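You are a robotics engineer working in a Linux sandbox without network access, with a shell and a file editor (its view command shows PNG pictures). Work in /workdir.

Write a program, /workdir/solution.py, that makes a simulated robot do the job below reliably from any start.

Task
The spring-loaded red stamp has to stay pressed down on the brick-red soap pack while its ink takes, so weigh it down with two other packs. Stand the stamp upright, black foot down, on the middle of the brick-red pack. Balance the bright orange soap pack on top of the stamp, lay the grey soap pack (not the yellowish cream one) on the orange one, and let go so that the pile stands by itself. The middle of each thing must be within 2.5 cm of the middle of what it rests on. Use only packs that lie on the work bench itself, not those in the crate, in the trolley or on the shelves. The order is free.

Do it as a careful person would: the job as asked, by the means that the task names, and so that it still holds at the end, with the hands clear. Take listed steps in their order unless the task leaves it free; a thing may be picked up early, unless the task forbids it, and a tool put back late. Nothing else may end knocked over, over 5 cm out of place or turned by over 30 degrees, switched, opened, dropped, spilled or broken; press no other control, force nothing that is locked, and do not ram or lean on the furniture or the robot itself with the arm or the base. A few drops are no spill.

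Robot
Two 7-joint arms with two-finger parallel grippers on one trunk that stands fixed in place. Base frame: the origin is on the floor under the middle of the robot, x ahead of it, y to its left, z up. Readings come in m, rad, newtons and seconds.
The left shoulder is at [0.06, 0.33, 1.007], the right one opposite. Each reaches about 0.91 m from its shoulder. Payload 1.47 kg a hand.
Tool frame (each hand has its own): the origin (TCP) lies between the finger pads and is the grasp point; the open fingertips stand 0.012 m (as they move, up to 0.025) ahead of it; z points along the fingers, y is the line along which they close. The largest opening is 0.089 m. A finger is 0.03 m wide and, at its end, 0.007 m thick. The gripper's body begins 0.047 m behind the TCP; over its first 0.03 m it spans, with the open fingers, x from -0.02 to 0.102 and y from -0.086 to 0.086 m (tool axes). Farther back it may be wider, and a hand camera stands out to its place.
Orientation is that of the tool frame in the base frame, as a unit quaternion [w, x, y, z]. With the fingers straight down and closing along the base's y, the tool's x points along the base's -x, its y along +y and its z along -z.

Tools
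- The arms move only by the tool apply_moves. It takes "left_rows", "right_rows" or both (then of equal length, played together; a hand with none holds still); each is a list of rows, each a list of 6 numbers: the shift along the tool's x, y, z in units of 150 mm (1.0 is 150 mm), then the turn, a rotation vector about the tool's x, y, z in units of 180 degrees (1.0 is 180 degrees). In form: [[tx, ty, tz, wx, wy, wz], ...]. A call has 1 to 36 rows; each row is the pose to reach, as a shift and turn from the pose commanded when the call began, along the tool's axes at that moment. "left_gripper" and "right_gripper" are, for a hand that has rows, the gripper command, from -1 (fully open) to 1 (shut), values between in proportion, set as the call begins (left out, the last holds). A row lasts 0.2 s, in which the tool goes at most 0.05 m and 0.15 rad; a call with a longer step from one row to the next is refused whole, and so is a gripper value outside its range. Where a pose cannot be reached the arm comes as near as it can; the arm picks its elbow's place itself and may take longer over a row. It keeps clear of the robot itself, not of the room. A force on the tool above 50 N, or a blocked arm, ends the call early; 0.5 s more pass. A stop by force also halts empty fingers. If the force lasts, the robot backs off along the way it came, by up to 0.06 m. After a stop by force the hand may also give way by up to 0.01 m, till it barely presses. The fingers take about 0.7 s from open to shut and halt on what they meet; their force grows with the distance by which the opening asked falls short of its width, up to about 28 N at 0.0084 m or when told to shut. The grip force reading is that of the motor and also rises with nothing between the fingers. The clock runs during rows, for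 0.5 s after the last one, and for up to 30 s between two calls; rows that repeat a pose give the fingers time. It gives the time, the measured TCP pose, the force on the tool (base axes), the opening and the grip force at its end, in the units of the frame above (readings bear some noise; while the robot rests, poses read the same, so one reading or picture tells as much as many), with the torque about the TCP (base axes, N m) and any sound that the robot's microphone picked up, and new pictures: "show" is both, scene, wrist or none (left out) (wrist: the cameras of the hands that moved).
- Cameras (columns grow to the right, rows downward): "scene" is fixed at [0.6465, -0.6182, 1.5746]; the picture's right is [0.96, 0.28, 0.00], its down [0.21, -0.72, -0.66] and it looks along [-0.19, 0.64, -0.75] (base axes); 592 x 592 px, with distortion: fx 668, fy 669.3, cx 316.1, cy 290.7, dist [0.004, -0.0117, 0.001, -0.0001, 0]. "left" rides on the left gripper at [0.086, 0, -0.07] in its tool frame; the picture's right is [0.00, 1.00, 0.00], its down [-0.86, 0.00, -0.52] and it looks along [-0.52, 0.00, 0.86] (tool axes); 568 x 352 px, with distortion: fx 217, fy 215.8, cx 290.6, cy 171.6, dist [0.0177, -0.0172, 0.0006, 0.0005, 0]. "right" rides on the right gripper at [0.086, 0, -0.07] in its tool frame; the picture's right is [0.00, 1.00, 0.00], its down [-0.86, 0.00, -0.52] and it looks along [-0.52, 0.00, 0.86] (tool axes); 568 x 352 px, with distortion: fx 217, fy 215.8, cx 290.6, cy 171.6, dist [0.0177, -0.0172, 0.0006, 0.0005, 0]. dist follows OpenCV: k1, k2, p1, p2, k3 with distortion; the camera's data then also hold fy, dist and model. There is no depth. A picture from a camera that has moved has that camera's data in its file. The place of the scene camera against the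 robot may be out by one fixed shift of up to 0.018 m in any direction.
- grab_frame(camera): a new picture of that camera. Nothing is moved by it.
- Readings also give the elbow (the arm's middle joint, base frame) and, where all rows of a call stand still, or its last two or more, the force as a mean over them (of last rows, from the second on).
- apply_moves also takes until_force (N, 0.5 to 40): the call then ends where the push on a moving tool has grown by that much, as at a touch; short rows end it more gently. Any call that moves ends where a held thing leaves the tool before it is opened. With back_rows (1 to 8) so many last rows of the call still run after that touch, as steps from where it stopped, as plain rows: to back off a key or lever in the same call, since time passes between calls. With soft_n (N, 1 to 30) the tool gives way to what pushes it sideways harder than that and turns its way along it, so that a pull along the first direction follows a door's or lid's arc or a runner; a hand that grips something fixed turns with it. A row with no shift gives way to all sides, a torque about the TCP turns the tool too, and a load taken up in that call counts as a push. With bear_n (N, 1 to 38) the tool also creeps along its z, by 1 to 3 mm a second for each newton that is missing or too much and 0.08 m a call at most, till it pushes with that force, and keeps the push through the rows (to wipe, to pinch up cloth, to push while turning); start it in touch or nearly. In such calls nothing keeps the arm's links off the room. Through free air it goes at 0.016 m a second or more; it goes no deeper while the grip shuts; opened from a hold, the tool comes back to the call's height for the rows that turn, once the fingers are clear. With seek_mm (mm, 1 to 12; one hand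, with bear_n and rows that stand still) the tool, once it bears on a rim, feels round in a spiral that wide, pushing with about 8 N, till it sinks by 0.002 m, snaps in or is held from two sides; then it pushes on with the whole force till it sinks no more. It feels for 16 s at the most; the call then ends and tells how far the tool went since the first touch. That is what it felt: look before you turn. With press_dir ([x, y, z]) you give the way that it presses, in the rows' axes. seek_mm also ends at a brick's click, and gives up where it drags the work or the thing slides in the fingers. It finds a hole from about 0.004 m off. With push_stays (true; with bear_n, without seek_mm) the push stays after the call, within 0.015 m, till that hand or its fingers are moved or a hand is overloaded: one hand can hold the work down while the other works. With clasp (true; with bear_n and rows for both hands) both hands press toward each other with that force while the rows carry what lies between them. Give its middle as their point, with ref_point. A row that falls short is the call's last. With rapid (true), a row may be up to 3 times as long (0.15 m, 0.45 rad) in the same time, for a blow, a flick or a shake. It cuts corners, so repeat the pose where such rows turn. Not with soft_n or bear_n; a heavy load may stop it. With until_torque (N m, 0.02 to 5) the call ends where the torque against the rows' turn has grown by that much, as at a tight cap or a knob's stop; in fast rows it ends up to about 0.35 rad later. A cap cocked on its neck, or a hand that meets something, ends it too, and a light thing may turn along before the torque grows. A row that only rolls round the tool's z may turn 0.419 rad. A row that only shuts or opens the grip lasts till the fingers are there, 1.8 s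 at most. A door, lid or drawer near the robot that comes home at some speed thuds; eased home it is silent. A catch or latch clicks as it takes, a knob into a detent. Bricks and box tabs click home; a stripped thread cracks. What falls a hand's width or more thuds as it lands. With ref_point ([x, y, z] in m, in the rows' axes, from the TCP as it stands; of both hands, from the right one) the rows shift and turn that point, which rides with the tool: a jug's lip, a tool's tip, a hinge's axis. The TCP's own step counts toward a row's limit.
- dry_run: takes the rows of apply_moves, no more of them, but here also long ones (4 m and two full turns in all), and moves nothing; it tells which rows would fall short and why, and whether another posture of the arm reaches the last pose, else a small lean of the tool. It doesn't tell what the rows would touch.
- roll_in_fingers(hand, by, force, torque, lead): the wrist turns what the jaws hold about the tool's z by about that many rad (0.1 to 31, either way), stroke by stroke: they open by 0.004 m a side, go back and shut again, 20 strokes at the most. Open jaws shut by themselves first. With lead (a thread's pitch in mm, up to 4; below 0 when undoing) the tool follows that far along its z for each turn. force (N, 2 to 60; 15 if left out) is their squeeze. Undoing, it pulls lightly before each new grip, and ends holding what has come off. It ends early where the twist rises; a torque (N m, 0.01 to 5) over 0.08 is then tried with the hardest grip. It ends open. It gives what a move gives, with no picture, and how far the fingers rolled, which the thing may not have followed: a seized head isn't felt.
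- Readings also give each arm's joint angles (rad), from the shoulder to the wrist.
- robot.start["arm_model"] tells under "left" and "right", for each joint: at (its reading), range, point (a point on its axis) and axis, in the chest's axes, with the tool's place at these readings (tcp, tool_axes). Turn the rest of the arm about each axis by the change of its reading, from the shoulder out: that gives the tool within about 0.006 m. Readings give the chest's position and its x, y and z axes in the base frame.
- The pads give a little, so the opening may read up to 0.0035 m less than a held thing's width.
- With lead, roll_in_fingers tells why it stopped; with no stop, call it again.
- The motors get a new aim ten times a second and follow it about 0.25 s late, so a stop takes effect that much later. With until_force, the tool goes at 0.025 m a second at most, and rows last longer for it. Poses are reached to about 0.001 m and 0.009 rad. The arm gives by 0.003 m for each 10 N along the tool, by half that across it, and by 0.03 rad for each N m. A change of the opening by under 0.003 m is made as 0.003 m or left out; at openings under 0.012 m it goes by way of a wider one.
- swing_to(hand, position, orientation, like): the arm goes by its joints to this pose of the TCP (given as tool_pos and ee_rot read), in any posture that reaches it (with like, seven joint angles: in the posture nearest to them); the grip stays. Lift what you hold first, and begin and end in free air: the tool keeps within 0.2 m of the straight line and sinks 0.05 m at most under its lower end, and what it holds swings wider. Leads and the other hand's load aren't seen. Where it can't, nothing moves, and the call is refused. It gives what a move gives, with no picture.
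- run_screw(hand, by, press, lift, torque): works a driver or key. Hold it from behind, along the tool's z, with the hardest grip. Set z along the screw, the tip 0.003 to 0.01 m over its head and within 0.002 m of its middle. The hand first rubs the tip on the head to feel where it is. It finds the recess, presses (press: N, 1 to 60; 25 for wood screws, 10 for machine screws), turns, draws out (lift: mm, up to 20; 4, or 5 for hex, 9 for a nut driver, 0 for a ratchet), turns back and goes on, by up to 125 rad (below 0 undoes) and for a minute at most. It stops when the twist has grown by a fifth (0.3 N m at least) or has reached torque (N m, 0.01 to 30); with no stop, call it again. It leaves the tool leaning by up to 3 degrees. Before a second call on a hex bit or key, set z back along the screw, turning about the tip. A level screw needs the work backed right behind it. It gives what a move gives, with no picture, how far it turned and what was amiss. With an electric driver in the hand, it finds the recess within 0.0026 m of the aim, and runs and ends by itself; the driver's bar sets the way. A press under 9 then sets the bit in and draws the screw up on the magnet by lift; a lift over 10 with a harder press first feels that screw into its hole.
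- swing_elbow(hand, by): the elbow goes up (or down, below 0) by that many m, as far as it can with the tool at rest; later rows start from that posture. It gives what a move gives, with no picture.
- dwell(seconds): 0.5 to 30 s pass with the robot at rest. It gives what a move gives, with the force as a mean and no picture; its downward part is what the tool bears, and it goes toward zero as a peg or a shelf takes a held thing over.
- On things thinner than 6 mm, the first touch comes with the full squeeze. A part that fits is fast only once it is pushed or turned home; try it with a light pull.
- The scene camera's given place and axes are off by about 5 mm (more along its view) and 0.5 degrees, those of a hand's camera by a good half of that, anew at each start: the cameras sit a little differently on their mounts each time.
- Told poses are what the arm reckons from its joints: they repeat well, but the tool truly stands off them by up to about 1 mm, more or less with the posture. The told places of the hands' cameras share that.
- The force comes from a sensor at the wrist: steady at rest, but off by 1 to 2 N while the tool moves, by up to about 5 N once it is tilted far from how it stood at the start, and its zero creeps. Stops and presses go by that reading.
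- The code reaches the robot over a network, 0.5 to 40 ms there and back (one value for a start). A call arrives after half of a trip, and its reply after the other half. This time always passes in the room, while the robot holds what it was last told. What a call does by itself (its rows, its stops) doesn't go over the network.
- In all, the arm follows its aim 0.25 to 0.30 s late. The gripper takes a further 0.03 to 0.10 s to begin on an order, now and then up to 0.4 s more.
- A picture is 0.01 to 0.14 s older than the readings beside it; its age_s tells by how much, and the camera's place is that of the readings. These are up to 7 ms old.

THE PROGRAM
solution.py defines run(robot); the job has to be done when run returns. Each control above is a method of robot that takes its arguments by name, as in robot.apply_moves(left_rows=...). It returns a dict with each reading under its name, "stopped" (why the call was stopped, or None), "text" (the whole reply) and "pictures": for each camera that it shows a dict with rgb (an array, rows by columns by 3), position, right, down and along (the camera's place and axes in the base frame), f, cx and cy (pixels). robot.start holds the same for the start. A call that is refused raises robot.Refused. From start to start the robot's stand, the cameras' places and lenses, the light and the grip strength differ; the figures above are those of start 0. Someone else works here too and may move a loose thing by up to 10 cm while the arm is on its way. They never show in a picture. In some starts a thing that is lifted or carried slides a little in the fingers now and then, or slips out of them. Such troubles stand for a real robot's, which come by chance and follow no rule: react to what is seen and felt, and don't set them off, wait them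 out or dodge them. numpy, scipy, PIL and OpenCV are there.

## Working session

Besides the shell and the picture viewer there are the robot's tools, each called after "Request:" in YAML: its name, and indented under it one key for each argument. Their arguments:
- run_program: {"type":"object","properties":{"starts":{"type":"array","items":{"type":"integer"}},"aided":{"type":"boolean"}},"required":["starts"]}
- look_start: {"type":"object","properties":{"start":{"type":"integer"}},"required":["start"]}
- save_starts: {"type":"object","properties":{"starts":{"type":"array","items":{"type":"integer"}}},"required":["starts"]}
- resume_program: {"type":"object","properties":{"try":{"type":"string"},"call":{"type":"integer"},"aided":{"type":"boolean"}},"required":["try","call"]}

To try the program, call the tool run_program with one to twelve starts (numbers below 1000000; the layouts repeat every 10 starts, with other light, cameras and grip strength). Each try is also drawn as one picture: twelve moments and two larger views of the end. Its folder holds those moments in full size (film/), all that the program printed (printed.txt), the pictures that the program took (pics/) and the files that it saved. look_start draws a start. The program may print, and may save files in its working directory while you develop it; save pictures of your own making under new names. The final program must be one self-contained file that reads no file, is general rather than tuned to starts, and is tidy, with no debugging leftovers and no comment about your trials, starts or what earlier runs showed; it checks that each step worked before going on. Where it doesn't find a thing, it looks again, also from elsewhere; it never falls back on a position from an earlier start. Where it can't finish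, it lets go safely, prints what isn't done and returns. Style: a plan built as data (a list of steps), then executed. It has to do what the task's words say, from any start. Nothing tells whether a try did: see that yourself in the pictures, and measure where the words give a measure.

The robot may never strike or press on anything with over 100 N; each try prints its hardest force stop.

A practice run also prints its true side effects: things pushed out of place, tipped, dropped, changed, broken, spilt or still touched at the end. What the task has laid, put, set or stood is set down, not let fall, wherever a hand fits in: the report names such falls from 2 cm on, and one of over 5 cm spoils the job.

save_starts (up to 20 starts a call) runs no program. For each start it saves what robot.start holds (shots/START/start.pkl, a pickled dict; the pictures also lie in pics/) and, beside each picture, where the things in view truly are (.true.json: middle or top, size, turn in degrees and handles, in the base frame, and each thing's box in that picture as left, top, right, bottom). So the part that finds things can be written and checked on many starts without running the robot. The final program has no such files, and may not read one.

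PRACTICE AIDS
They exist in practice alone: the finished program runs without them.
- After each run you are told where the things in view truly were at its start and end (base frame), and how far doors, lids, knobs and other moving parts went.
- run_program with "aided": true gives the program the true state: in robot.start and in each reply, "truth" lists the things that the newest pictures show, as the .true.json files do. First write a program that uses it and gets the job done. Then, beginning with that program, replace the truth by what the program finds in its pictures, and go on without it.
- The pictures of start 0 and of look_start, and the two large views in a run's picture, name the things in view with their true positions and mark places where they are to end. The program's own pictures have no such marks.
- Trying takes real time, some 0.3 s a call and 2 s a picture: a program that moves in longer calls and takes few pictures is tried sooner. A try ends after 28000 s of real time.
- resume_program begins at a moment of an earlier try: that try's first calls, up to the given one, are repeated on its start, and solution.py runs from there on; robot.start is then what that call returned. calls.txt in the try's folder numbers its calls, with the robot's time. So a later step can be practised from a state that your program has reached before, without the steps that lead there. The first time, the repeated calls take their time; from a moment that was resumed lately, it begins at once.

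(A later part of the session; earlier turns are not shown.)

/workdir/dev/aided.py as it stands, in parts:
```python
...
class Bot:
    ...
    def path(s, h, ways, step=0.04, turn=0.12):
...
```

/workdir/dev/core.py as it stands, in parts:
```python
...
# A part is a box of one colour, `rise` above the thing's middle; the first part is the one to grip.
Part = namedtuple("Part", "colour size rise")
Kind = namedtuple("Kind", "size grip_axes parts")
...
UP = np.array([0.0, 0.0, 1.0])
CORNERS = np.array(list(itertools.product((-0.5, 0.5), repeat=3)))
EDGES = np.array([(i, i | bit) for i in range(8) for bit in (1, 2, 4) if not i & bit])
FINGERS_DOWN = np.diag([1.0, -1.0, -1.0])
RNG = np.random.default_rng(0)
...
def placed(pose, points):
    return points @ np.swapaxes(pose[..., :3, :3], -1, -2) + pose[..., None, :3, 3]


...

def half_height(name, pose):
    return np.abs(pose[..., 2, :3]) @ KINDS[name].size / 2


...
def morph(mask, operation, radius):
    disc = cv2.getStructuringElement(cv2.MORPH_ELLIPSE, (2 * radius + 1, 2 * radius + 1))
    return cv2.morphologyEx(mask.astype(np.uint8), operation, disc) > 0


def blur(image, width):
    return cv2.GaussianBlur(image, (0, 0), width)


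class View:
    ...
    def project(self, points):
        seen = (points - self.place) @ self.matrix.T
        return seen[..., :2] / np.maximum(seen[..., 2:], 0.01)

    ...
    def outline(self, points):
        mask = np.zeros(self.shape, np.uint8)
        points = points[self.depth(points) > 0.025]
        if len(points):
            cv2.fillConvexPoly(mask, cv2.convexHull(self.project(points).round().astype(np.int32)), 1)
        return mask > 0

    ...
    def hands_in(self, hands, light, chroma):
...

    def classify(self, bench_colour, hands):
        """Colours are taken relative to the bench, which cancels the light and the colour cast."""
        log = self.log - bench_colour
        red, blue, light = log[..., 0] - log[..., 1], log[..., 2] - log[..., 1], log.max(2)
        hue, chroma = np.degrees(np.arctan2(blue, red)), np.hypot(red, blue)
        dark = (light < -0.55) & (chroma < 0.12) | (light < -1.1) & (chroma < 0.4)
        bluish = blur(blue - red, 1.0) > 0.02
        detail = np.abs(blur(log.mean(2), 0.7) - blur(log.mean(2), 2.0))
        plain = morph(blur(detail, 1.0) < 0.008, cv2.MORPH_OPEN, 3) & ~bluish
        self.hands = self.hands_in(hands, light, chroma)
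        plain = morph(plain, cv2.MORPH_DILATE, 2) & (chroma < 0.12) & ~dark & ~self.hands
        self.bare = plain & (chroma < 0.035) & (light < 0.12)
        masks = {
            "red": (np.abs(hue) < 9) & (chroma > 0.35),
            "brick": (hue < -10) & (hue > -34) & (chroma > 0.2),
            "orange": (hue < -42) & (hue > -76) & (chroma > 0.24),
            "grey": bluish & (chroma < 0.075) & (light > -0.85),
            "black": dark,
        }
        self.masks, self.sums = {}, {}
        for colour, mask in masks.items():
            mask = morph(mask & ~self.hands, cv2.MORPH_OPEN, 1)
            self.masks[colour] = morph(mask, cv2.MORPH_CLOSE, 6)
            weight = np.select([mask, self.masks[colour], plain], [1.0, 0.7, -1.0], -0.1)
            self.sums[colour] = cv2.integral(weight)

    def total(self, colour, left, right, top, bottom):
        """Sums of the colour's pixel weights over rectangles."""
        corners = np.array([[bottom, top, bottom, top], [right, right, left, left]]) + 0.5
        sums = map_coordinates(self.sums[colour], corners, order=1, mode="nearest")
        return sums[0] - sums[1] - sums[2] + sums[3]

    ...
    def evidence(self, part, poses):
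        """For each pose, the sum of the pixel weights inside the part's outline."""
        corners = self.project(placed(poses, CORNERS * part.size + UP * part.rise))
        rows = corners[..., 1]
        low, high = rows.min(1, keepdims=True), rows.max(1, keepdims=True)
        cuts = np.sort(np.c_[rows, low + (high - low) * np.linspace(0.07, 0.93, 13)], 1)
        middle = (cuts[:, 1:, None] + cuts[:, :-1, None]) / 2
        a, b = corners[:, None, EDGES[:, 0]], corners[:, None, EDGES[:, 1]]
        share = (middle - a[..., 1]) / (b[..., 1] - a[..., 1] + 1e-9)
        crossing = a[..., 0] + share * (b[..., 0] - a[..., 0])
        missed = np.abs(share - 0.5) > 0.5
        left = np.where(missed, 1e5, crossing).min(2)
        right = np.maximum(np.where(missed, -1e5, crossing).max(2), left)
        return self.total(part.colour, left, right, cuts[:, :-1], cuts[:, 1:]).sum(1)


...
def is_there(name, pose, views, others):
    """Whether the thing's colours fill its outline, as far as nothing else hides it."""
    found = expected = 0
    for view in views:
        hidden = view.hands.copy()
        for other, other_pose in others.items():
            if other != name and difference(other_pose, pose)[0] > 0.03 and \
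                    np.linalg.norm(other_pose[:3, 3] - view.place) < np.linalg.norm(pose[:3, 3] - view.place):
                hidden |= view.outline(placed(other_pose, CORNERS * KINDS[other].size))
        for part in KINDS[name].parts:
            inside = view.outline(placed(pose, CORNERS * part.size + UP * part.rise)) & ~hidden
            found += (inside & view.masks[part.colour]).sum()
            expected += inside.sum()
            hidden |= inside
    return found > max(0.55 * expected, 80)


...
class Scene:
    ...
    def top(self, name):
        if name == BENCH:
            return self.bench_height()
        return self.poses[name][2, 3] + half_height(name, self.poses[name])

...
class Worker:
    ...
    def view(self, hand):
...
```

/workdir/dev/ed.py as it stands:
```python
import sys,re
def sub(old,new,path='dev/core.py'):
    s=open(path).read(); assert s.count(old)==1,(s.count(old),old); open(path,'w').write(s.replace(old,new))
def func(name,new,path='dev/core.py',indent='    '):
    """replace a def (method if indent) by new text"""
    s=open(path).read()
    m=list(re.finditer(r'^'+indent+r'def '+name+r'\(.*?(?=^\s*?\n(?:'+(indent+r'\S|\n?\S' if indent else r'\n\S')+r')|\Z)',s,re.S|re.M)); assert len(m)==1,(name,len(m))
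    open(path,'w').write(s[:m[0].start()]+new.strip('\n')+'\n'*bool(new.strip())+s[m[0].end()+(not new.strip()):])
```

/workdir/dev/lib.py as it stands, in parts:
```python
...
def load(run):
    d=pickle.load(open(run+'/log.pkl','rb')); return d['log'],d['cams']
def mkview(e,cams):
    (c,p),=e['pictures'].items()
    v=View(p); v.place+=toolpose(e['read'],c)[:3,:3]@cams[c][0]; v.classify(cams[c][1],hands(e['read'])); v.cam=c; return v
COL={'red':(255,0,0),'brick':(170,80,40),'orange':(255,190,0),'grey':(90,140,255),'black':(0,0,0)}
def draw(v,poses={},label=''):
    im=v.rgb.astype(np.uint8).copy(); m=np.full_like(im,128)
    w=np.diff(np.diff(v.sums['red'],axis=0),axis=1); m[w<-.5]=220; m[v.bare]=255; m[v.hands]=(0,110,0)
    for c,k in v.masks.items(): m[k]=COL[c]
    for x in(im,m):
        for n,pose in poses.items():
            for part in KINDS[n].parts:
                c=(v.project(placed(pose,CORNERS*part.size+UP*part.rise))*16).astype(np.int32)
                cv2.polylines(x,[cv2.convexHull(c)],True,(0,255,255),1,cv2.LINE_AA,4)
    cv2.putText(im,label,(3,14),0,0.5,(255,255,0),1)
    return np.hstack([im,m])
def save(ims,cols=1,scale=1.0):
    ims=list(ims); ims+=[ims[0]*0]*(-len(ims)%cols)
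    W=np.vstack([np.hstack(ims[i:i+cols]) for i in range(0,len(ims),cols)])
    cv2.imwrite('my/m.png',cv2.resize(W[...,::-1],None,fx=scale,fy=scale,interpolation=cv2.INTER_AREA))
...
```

```bash
cd /workdir; for s in 0 2 3 4 5 6 7 8 9; do echo == $s; grep -B3 -m1 "didn't stay" runs/008_start$s/trace.txt | grep survey | sed -e 's/bench 0.8[0-9]*//' | cut -c1-250; done; echo; grep -A12 -m1 "left the tool" runs/008_start1/trace.txt | cut -c1-250
```

```text
== 0
[111 140s] survey 4 5.0s  brick d[2.4 0.9 2.2] yaw -0 tilt 0/0 | orange d[ 1.2 -0.3  2.2] yaw 1 tilt 0/0 | grey d[ 2.2 -0.2  5.4] yaw -0 tilt 0/0 MISSING ['stamp'] strays ['orange']
[117 156s] survey 6 6.8s  brick d[2.1 0.6 1.3] yaw 0 tilt 0/0 | orange d[1.3 0.  2.2] yaw 1 tilt 0/0 | grey d[2.1 1.1 4.5] yaw 0 tilt 0/0 MISSING ['stamp'] strays ['orange']
[123 174s] survey 8 8.9s  brick d[2.1 0.5 1. ] yaw 0 tilt 0/0 | orange d[ 1.3 -0.4  0.6] yaw 2 tilt 0/0 | grey d[2.5 1.2 4.5] yaw 0 tilt 0/0 | stamp d[ 302.  -308.1   67.8] yaw -81 tilt 0/0   strays ['stamp', 'orange']
== 2
[97 123s] survey 2 2.9s  brick d[2.4 0.9 1.5] yaw 1 tilt 0/0 | orange d[ 1.2 -0.7  2.4] yaw 0 tilt 0/0 | grey d[ 2.8 -0.   5.9] yaw 1 tilt 0/0 MISSING ['stamp'] strays ['orange']
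[103 137s] survey 4 4.1s  brick d[1.7 1.  0.9] yaw 0 tilt 0/0 | orange d[1.1 0.5 1.9] yaw 1 tilt 0/0 | grey d[ 0.8 -0.3  5.7] yaw 1 tilt 0/0 | stamp d[ 174.7 -316.4  141. ] yaw -45 tilt 90/0   strays ['stamp', 'orange']
== 3
[116 152s] survey 4 4.0s  brick d[ 1.8 -2.1  1.5] yaw -0 tilt 0/0 | orange d[ 1.1 -2.1  1.8] yaw 0 tilt 0/0 | grey d[ 2.1 -1.7  3. ] yaw 0 tilt 0/0 MISSING ['stamp'] strays ['orange']
[122 167s] survey 6 7.8s  brick d[ 1.8 -1.8  2. ] yaw -1 tilt 0/0 | orange d[ 0.9 -2.4  2.1] yaw 0 tilt 0/0 | grey d[ 2.2 -2.3  3.5] yaw -0 tilt 0/0 MISSING ['stamp'] strays ['orange']
[128 186s] survey 8 8.7s  brick d[ 1.8 -2.   0.8] yaw 1 tilt 0/0 | orange d[ 0.7 -2.4  0.8] yaw 0 tilt 0/0 | grey d[ 2.2 -2.2  3.5] yaw -0 tilt 0/0 | stamp d[ 313.6 -311.3   67.4] yaw -78 tilt 43/0   strays ['stamp', 'orange']
== 4
[104 142s] survey 4 3.9s  brick d[2.4 0.2 0.6] yaw 0 tilt 0/0 | orange d[ 1.6 -0.6  2.3] yaw -0 tilt 0/0 | grey d[ 2.7 -0.7  3.3] yaw 1 tilt 0/0 MISSING ['stamp'] strays ['orange']
[110 157s] survey 6 6.3s  brick d[ 2.  -0.4  1.6] yaw 1 tilt 0/0 | orange d[ 1.6 -1.1  2.5] yaw 1 tilt 0/0 | grey d[ 2.4 -0.7  3.7] yaw 0 tilt 0/0 MISSING ['stamp'] strays ['orange']
[116 174s] survey 8 7.8s  brick d[ 2.  -0.1  1.1] yaw 1 tilt 0/0 | orange d[ 1.5 -1.3  1. ] yaw 1 tilt 0/0 | grey d[2.7 0.  3.1] yaw 0 tilt 0/0 | stamp d[ 315.6 -311.3   68.5] yaw -80 tilt 42/0   strays ['stamp', 'orange']
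== 5
[100 136s] survey 4 4.1s  brick d[ 1.6  1.7 -1.1] yaw 0 tilt 0/0 | orange d[1.4 1.1 0.4] yaw 0 tilt 0/0 | grey d[0.4 0.4 4.3] yaw -0 tilt 0/0 MISSING ['stamp'] strays ['orange']
[106 151s] survey 6 6.3s  brick d[ 1.7  1.6 -0.2] yaw -1 tilt 0/0 | orange d[1.4 0.7 1.2] yaw 1 tilt 0/0 | grey d[0.5 0.9 4.7] yaw 0 tilt 0/0 MISSING ['stamp'] strays ['orange']
[112 169s] survey 8 8.0s  brick d[ 1.7  1.6 -0.3] yaw -1 tilt 0/0 | orange d[ 1.3 -0.2  0.3] yaw 1 tilt 0/0 | grey d[0.7 1.  4.4] yaw 0 tilt 0/0 | stamp d[ 323.3 -305.9   55.9] yaw -82 tilt 67/0   strays ['orange', 'stamp']
== 6
[103 135s] survey 4 4.1s  brick d[ 2.   1.  -1.1] yaw 1 tilt 0/0 | orange d[0.6 0.9 0.3] yaw 1 tilt 0/0 | grey d[0.9 0.2 3.8] yaw 0 tilt 0/0 MISSING ['stamp'] strays ['orange']
[109 150s] survey 6 6.0s  brick d[ 0.5  0.7 -0.7] yaw 1 tilt 0/0 | orange d[ 0.4  0.6 -0.1] yaw 2 tilt 0/0 | grey d[0.7 0.8 3.4] yaw 1 tilt 0/0 MISSING ['stamp'] strays ['orange']
[115 167s] survey 8 8.7s  brick d[ 0.5  0.8 -1.3] yaw 1 tilt 0/0 | orange d[-0.1  0.2 -1.3] yaw 2 tilt 0/0 | grey d[0.8 1.1 3.2] yaw 1 tilt 0/0 | stamp d[ 302.8 -311.1   67.9] yaw -74 tilt 0/0   strays ['stamp', 'orange']
== 7
[99 133s] survey 4 5.0s  brick d[ 1.3 -0.3 -0.4] yaw 0 tilt 0/0 | orange d[ 0.3 -0.6  1.1] yaw 0 tilt 0/0 | grey d[ 1.4 -1.   3.2] yaw 0 tilt 0/0 MISSING ['stamp'] strays ['orange']
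[105 149s] survey 6 6.4s  brick d[ 0.2 -0.8  0.2] yaw 1 tilt 0/0 | orange d[ 0.2 -1.2  1.4] yaw 0 tilt 0/0 | grey d[ 1.1 -0.8  3.1] yaw 0 tilt 0/0 MISSING ['stamp'] strays ['orange']
[111 167s] survey 8 7.9s  brick d[ 0.3 -0.8 -0.1] yaw 1 tilt 0/0 | orange d[ 0.4 -1.5 -0.2] yaw 0 tilt 0/0 | grey d[ 1.6 -0.3  2.6] yaw 0 tilt 0/0 | stamp d[ 318.7 -304.8   61. ] yaw -84 tilt 70/0   strays ['orange', 'stamp']
== 8
[99 134s] survey 4 4.4s  brick d[3.7 0.4 0.7] yaw 0 tilt 0/0 | orange d[1.6 0.1 1.3] yaw 0 tilt 0/0 | grey d[ 1.8 -0.1  4. ] yaw 1 tilt 0/0 MISSING ['stamp'] strays ['orange']
[105 149s] survey 6 6.9s  brick d[3.1 0.7 0.6] yaw -1 tilt 0/0 | orange d[ 1.7 -0.   1.6] yaw 1 tilt 0/0 | grey d[2.1 0.9 3.5] yaw 1 tilt 0/0 MISSING ['stamp'] strays ['orange']
[111 167s] survey 8 7.5s  brick d[2.9 0.7 0.5] yaw -1 tilt 0/0 | orange d[ 1.6 -0.1 -0.4] yaw 1 tilt 0/0 | grey d[2.2 1.  3.3] yaw 1 tilt 0/0 | stamp d[ 312.6 -309.4   65.5] yaw -78 tilt 47/0   strays ['stamp', 'orange']
== 9
[101 134s] survey 4 4.1s  brick d[ 3.9 -0.8  1. ] yaw 1 tilt 0/0 | orange d[ 2.7 -0.4  1.3] yaw 1 tilt 0/0 | grey d[ 3.4 -1.6  2.8] yaw 0 tilt 0/0 MISSING ['stamp'] strays ['orange']
[107 149s] survey 6 6.7s  brick d[ 4.3 -1.5  0.3] yaw 1 tilt 0/0 | orange d[ 2.9 -0.7  1. ] yaw 2 tilt 0/0 | grey d[ 3.4 -0.4  1.9] yaw 0 tilt 0/0 MISSING ['stamp'] strays ['orange']
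[113 167s] survey 8 8.0s  brick d[ 4.5 -1.4 -0.1] yaw 1 tilt 0/0 | orange d[ 2.7 -0.9 -0.2] yaw 2 tilt 0/0 | grey d[ 3.3 -0.3  1.8] yaw 1 tilt 0/0 | stamp d[ 320.3 -311.7   67.5] yaw -79 tilt 44/0   strays ['stamp', 'orange']

[64 92s]   stopped put/travel stopped in row 7 (right hand): the held thing left the tool; the commanded pose is now the measured one
[64 92s] >>> Setback: stopped in row 7 (right hand): the held thing left the tool; the commanded pose is now the measured one.
[71 102s] survey 2 1.9s bench 0.8525755082965105 brick d[0.2 3.7 6.8] yaw 3 tilt 0/0 | orange d[3.9 3.  5.4] yaw -9 tilt 0/90 | grey d[1.5 1.  5.8] yaw 1 tilt 0/0 | stamp d[1.2 3.3 0.5] yaw 0 tilt 0/0   strays []
[71 102s] >>> Setting the orange pack on the stamp.
[71 102s] >>> Setback: no way to take the orange pack.
[73 102s] survey 2 1.9s bench 0.8525755082965105 brick d[0.3 3.7 5.9] yaw 3 tilt 0/0 | orange d[4.3 3.2 4.8] yaw -9 tilt 0/90 | grey d[1.6 0.6 6. ] yaw 1 tilt 0/0 | stamp d[1.  3.6 0. ] yaw 3 tilt 0/0   strays []
[73 102s] >>> Setting the orange pack on the stamp.
[73 102s] >>> Setback: no way to take the orange pack.
[75 102s] survey 2 1.9s bench 0.8525755082965105 brick d[0.1 3.7 6.2] yaw 3 tilt 0/0 | orange d[4.5 3.2 4.6] yaw -9 tilt 0/90 | grey d[0.9 0.7 6.3] yaw 1 tilt 0/0 | stamp d[ 1.2  3.5 -0.2] yaw 2 tilt 0/0   strays []
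[75 102s] >>> Setting the orange pack on the stamp.
[75 102s] >>> Setback: no way to take the orange pack.
[77 102s] survey 2 1.9s bench 0.8525755082965105 brick d[0.2 4.  6.6] yaw 3 tilt 0/0 | orange d[4.2 3.2 4.8] yaw -9 tilt 0/90 | grey d[1.4 0.8 5.8] yaw 1 tilt 0/0 MISSING ['stamp'] strays []
[83 123s] survey 4 4.1s bench 0.8525755082965105 brick d[0.8 0.1 5. ] yaw 1 tilt 0/0 | orange d[1.1 1.5 3.2] yaw -10 tilt 90/90 | grey d[1.7 0.  3.6] yaw -0 tilt 0/0 | stamp d[1.  1.2 0.6] yaw 1 tilt 0/0   strays ['orange']
```

```bash
cd /workdir; python3 - <<'E'
import sys; sys.path.insert(0,'dev')
from lib import *
ims=[]
for s in (0,4,7):
    log,cams=load(f'runs/008_start{s}')
    k=next(i for i,e in enumerate(log) if e['tag']=='survey' and e['truth']['orange']['centre'][2]>0.99)
    for e in log[k:k+2]: ims.append(draw(mkview(e,cams),{},f"{s} {e['n']} {e['tag']}"))
    if s==0:
        for e in log[k-2:k]: ims.append(draw(mkview(e,cams),{},f"{s} {e['n']} {e['tag']}"))
log,cams=load(f'runs/008_start1')
for e in log[-4:-2]: ims.append(draw(mkview(e,cams),{},f"1 {e['n']} {e['tag']}"))
save(ims,2,0.85)
E
```

```text
(no output)
```

View /workdir/my/m.png

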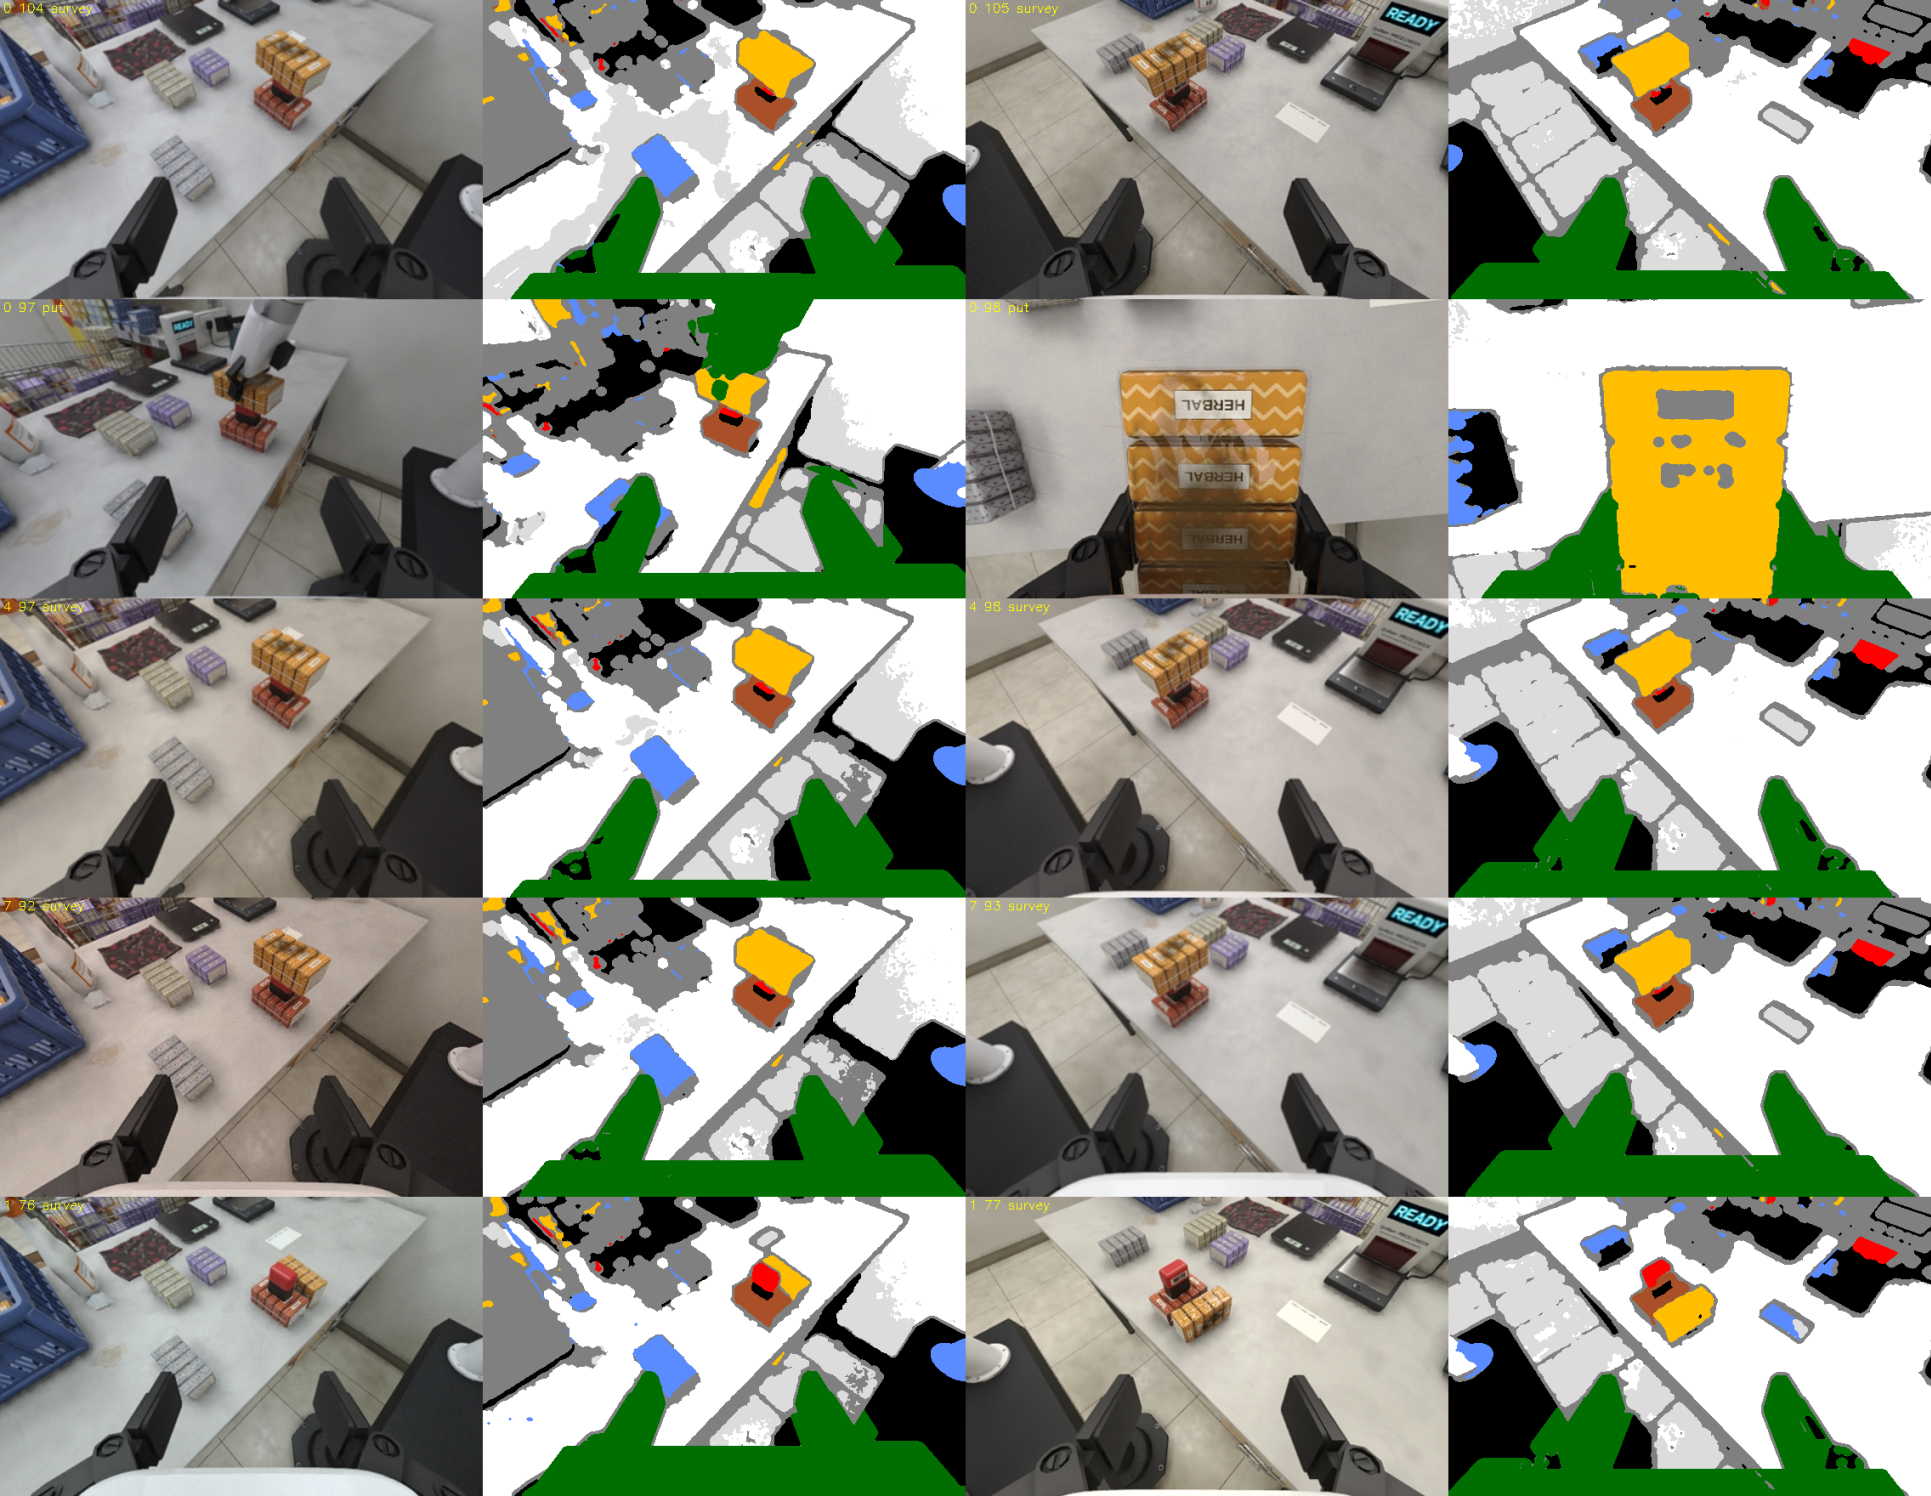

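```bash
cd /workdir; python3 - <<'E'
import sys; sys.path.insert(0,'dev')
from lib import *
ims=[]
log,cams=load(f'runs/008_start1')
for e in log[-4:]:
    v=mkview(e,cams); u=v.project(np.array(e['truth']['orange']['centre'])).astype(int)
    im=cv2.copyMakeBorder(v.rgb.astype(np.uint8),80,80,80,80,0)[u[1]+10:u[1]+150,u[0]+10:u[0]+150]
    ims.append(cv2.resize(im,None,fx=3.4,fy=3.4,interpolation=cv2.INTER_CUBIC))
save(ims,4,1)
E
grep -h TRUE runs/008_start*/trace.txt | awk '{print}' | cut -c1-120 | head -70
```

```text
[55 79s]   TRUE orange [0.62, -0.3, 0.878] -> [0.63, -0.24, 0.878] 91.0 0
[57 81s]   TRUE orange [0.63, -0.24, 0.878] -> [0.632, -0.227, 0.878] 91.0 0
[55 79s]   TRUE orange [0.57, -0.2, 0.878] -> [0.622, -0.166, 0.878] 90.0 0
[57 80s]   TRUE orange [0.622, -0.166, 0.878] -> [0.639, -0.156, 0.878] 90.0 0
[93 121s]   TRUE stamp [0.571, 0.0, 0.95] -> [0.571, 0.0, 0.941] 1.0 0
[93 121s]   TRUE orange [0.572, 0.0, 1.01] -> [0.573, 0.0, 1.001] 91.0 0
[145 254s]   TRUE stamp [0.57, -0.049, 0.942] -> [0.57, -0.049, 0.95] 0.0 0
[199 312s]   TRUE stamp [0.741, -0.169, 0.896] -> [0.737, -0.169, 0.894] 0.0 0
[346 560s]   TRUE stamp [0.569, -0.049, 0.941] -> [0.569, -0.049, 0.95] 0.0 0
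[349 562s]   TRUE stamp [0.569, -0.049, 0.95] -> [0.572, -0.171, 0.868] 15.0 90
[356 573s]   TRUE stamp [0.571, -0.171, 0.868] -> [0.572, -0.167, 0.869] 14.0 85
[356 573s]   TRUE orange [0.54, -0.217, 0.912] -> [0.533, -0.218, 0.904] 97.0 20
[357 575s]   TRUE orange [0.533, -0.218, 0.904] -> [0.525, -0.227, 0.9] 90.0 16
[168 312s]   TRUE stamp [0.619, -0.099, 0.942] -> [0.619, -0.099, 0.95] 1.0 0
[171 315s]   TRUE stamp [0.619, -0.099, 0.95] -> [0.615, -0.225, 0.868] -29.0 90
[178 326s]   TRUE orange [0.59, -0.267, 0.912] -> [0.587, -0.268, 0.907] 92.0 14
[179 328s]   TRUE orange [0.587, -0.268, 0.907] -> [0.576, -0.321, 0.878] 68.0 0
[144 248s]   TRUE stamp [0.569, 0.0, 0.942] -> [0.569, 0.0, 0.95] 0.0 0
[200 309s]   TRUE stamp [0.751, -0.109, 0.896] -> [0.747, -0.109, 0.894] 0.0 0
[339 533s]   TRUE stamp [0.569, 0.0, 0.942] -> [0.569, 0.0, 0.95] 0.0 0
[342 536s]   TRUE stamp [0.569, 0.0, 0.95] -> [0.569, -0.122, 0.868] -11.0 90
[349 547s]   TRUE orange [0.54, -0.167, 0.911] -> [0.539, -0.169, 0.906] 91.0 13
[350 549s]   TRUE stamp [0.569, -0.121, 0.869] -> [0.572, -0.115, 0.869] -14.0 85
[350 549s]   TRUE orange [0.539, -0.169, 0.906] -> [0.541, -0.201, 0.891] 75.0 23
[367 583s]   TRUE orange [0.541, -0.201, 0.891] -> [0.559, -0.249, 0.878] 74.0 0
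[144 249s]   TRUE stamp [0.575, -0.05, 0.941] -> [0.575, -0.05, 0.95] 0.0 0
[198 309s]   TRUE stamp [0.74, -0.168, 0.897] -> [0.735, -0.168, 0.894] 0.0 0
[279 408s]   TRUE stamp [0.569, -0.05, 0.949] -> [0.569, -0.05, 0.942] 0.0 0
[279 408s]   TRUE orange [0.57, -0.048, 1.009] -> [0.571, -0.048, 1.002] 90.0 0
[349 586s]   TRUE stamp [0.569, -0.05, 0.94] -> [0.569, -0.05, 0.95] 0.0 0
[166 312s]   TRUE stamp [0.622, -0.1, 0.941] -> [0.622, -0.1, 0.95] 0.0 0
[222 376s]   TRUE stamp [0.59, -0.44, 0.896] -> [0.586, -0.44, 0.894] 0.0 0
```

View /workdir/my/m.png

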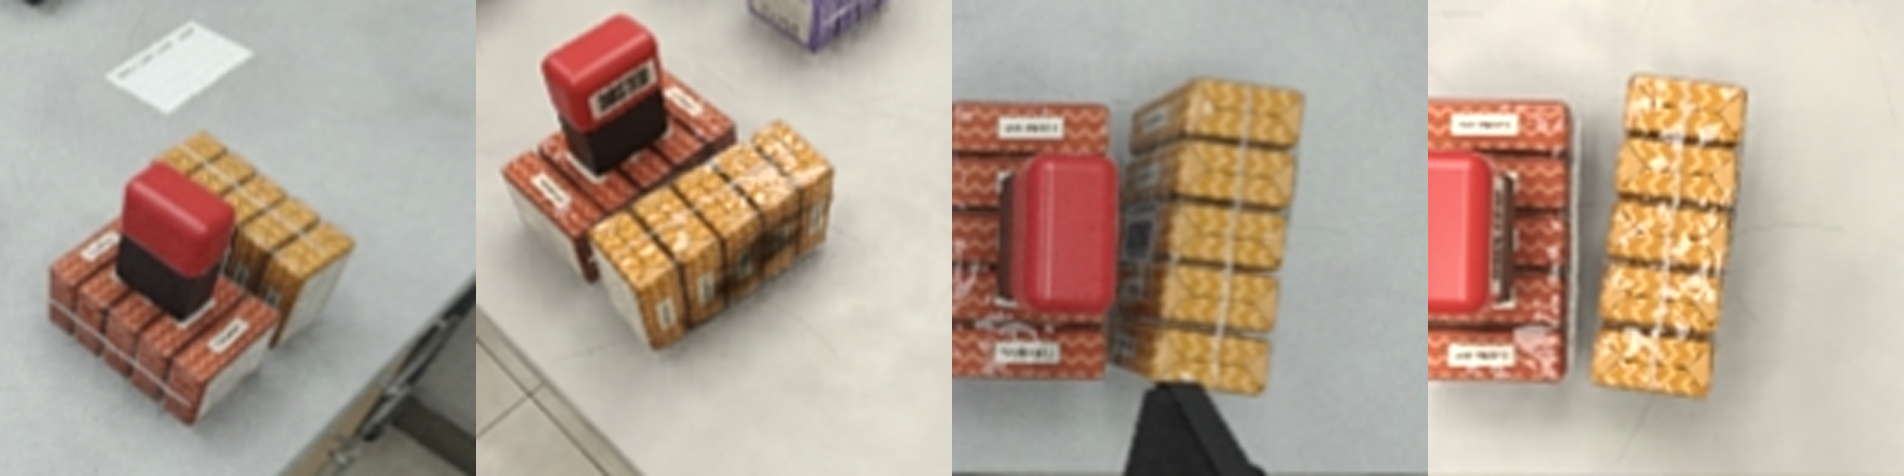

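```bash
cd /workdir; python3 - <<'E'
import sys; sys.path.insert(0,'dev')
from ed import *
func('classify','''
    def classify(self, bench_colour, hands):
        """Colours are taken relative to the bench, which cancels the light and the colour cast."""
        log = self.log - bench_colour
        red, blue, light = log[..., 0] - log[..., 1], log[..., 2] - log[..., 1], log.max(2)
        hue, chroma = np.degrees(np.arctan2(blue, red)), np.hypot(red, blue)
        bluish = blur(blue - red, 1.0) > 0.02
        detail = blur(np.abs(blur(log.mean(2), 0.7) - blur(log.mean(2), 2.0)), 1.0)
        self.hands = self.hands_in(hands, light, chroma)
        smooth = morph((detail < 0.008) & (chroma < 0.12) & (light > -0.6) & ~self.hands, cv2.MORPH_OPEN, 3)
        smooth &= ~bluish
        share = blur(smooth.astype(float), 3)
        backdrop = blur(log * smooth[..., None], 3) / (share[..., None] + 1e-6)
        plain = smooth | morph((share > 0.01) & (np.abs(log - backdrop).max(2) < 0.14), cv2.MORPH_OPEN, 1)
        self.bare = smooth & (chroma < 0.035) & (light < 0.17)
        masks = {
            "red": (np.abs(hue) < 9) & (chroma > 0.35),
            "brick": (hue < -10) & (hue > -34) & (chroma > 0.2),
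            "orange": (hue < -42) & (hue > -76) & (chroma > 0.24),
            "grey": bluish & (chroma < 0.075) & (light > -0.85) & (light < 0.1) & ~plain,
            "black": ((light < -0.55) & (chroma < 0.12) | (light < -1.1) & (chroma < 0.4)) & ~plain,
        }
        pale = morph(~plain & ~self.hands & (chroma < 0.2) & (light > -1.3), cv2.MORPH_OPEN, 2)
        self.masks, self.sums = {}, {}
        for colour, mask in masks.items():
            mask = morph(mask & ~self.hands, cv2.MORPH_OPEN, 1)
            self.masks[colour] = morph(mask, cv2.MORPH_CLOSE, 6)
            labels = pale & morph(mask, cv2.MORPH_DILATE, 14) & (colour not in ("red", "black"))
            weight = np.select([mask, plain & ~self.masks[colour], self.masks[colour], labels], [1.0, -1.0, 0.7, 0.3], -0.1)
            self.sums[colour] = cv2.integral(weight)
''')
sub('''Part = namedtuple("Part", "colour size rise")''','''Part = namedtuple("Part", "colour size rise bevel", defaults=(0.0, 0.0))''')
sub('''EDGES = np.array([(i, i | bit) for i in range(8) for bit in (1, 2, 4) if not i & bit])
''','''RING = np.array([[-1, -1], [1, -1], [1, 1], [-1, 1]])
EDGES = np.array([(k, k - k % 4 + (k + 1) % 4) for k in range(12)] + [(k, k + 4) for k in range(8)])
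''')
sub('''def half_height(name, pose):''','''def part_corners(part):
    """Three rings of four corners: the bottom, the start of the bevel and the top."""
    half = np.array(part.size) / 2
    rings = ((0.0, -half[2]), (0.0, half[2] - part.bevel), (part.bevel, half[2]))
    return np.concatenate([np.c_[RING * (half[:2] - inset), np.full(4, z + part.rise)] for inset, z in rings])


def half_height(name, pose):''')
sub("corners = self.project(placed(poses, CORNERS * part.size + UP * part.rise))","corners = self.project(placed(poses, part_corners(part)))")
sub("np.linspace(0.07, 0.93, 13)","np.linspace(0.1, 0.9, 9)")
sub("inside = view.outline(placed(pose, CORNERS * part.size + UP * part.rise)) & ~hidden","inside = view.outline(placed(pose, part_corners(part))) & ~hidden")
sub("CORNERS*part.size+UP*part.rise","part_corners(part)",'dev/lib.py')
sub("""    for c,k in v.masks.items(): m[k]=COL[c]
""","""    for c in('grey','orange'): m[np.abs(np.diff(np.diff(v.sums[c],axis=0),axis=1)-.3)<.01]=(255,130,255)
    for c,k in list(v.masks.items())[::-1]: m[k&(m[...,1]!=130)|k&(c!='black')]=COL[c]
""",'dev/lib.py')
E
cat > dev/look1.py <<'E'
import sys; sys.path.insert(0,'dev')
from lib import *
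ims=[]
for s,ns in ((0,(5,6,55)),(4,(5,6)),(7,(5,6,10)),(1,(77,82))):
    log,cams=load(f'runs/008_start{s}')
    for n in ns:
        e=min(log,key=lambda e:abs(e['n']-n)); ims.append(draw(mkview(e,cams),{},f"{s} {e['n']} {e['tag']}"))
save(ims,2,0.85)
E
python3 dev/look1.py
```

```text
(no output)
```

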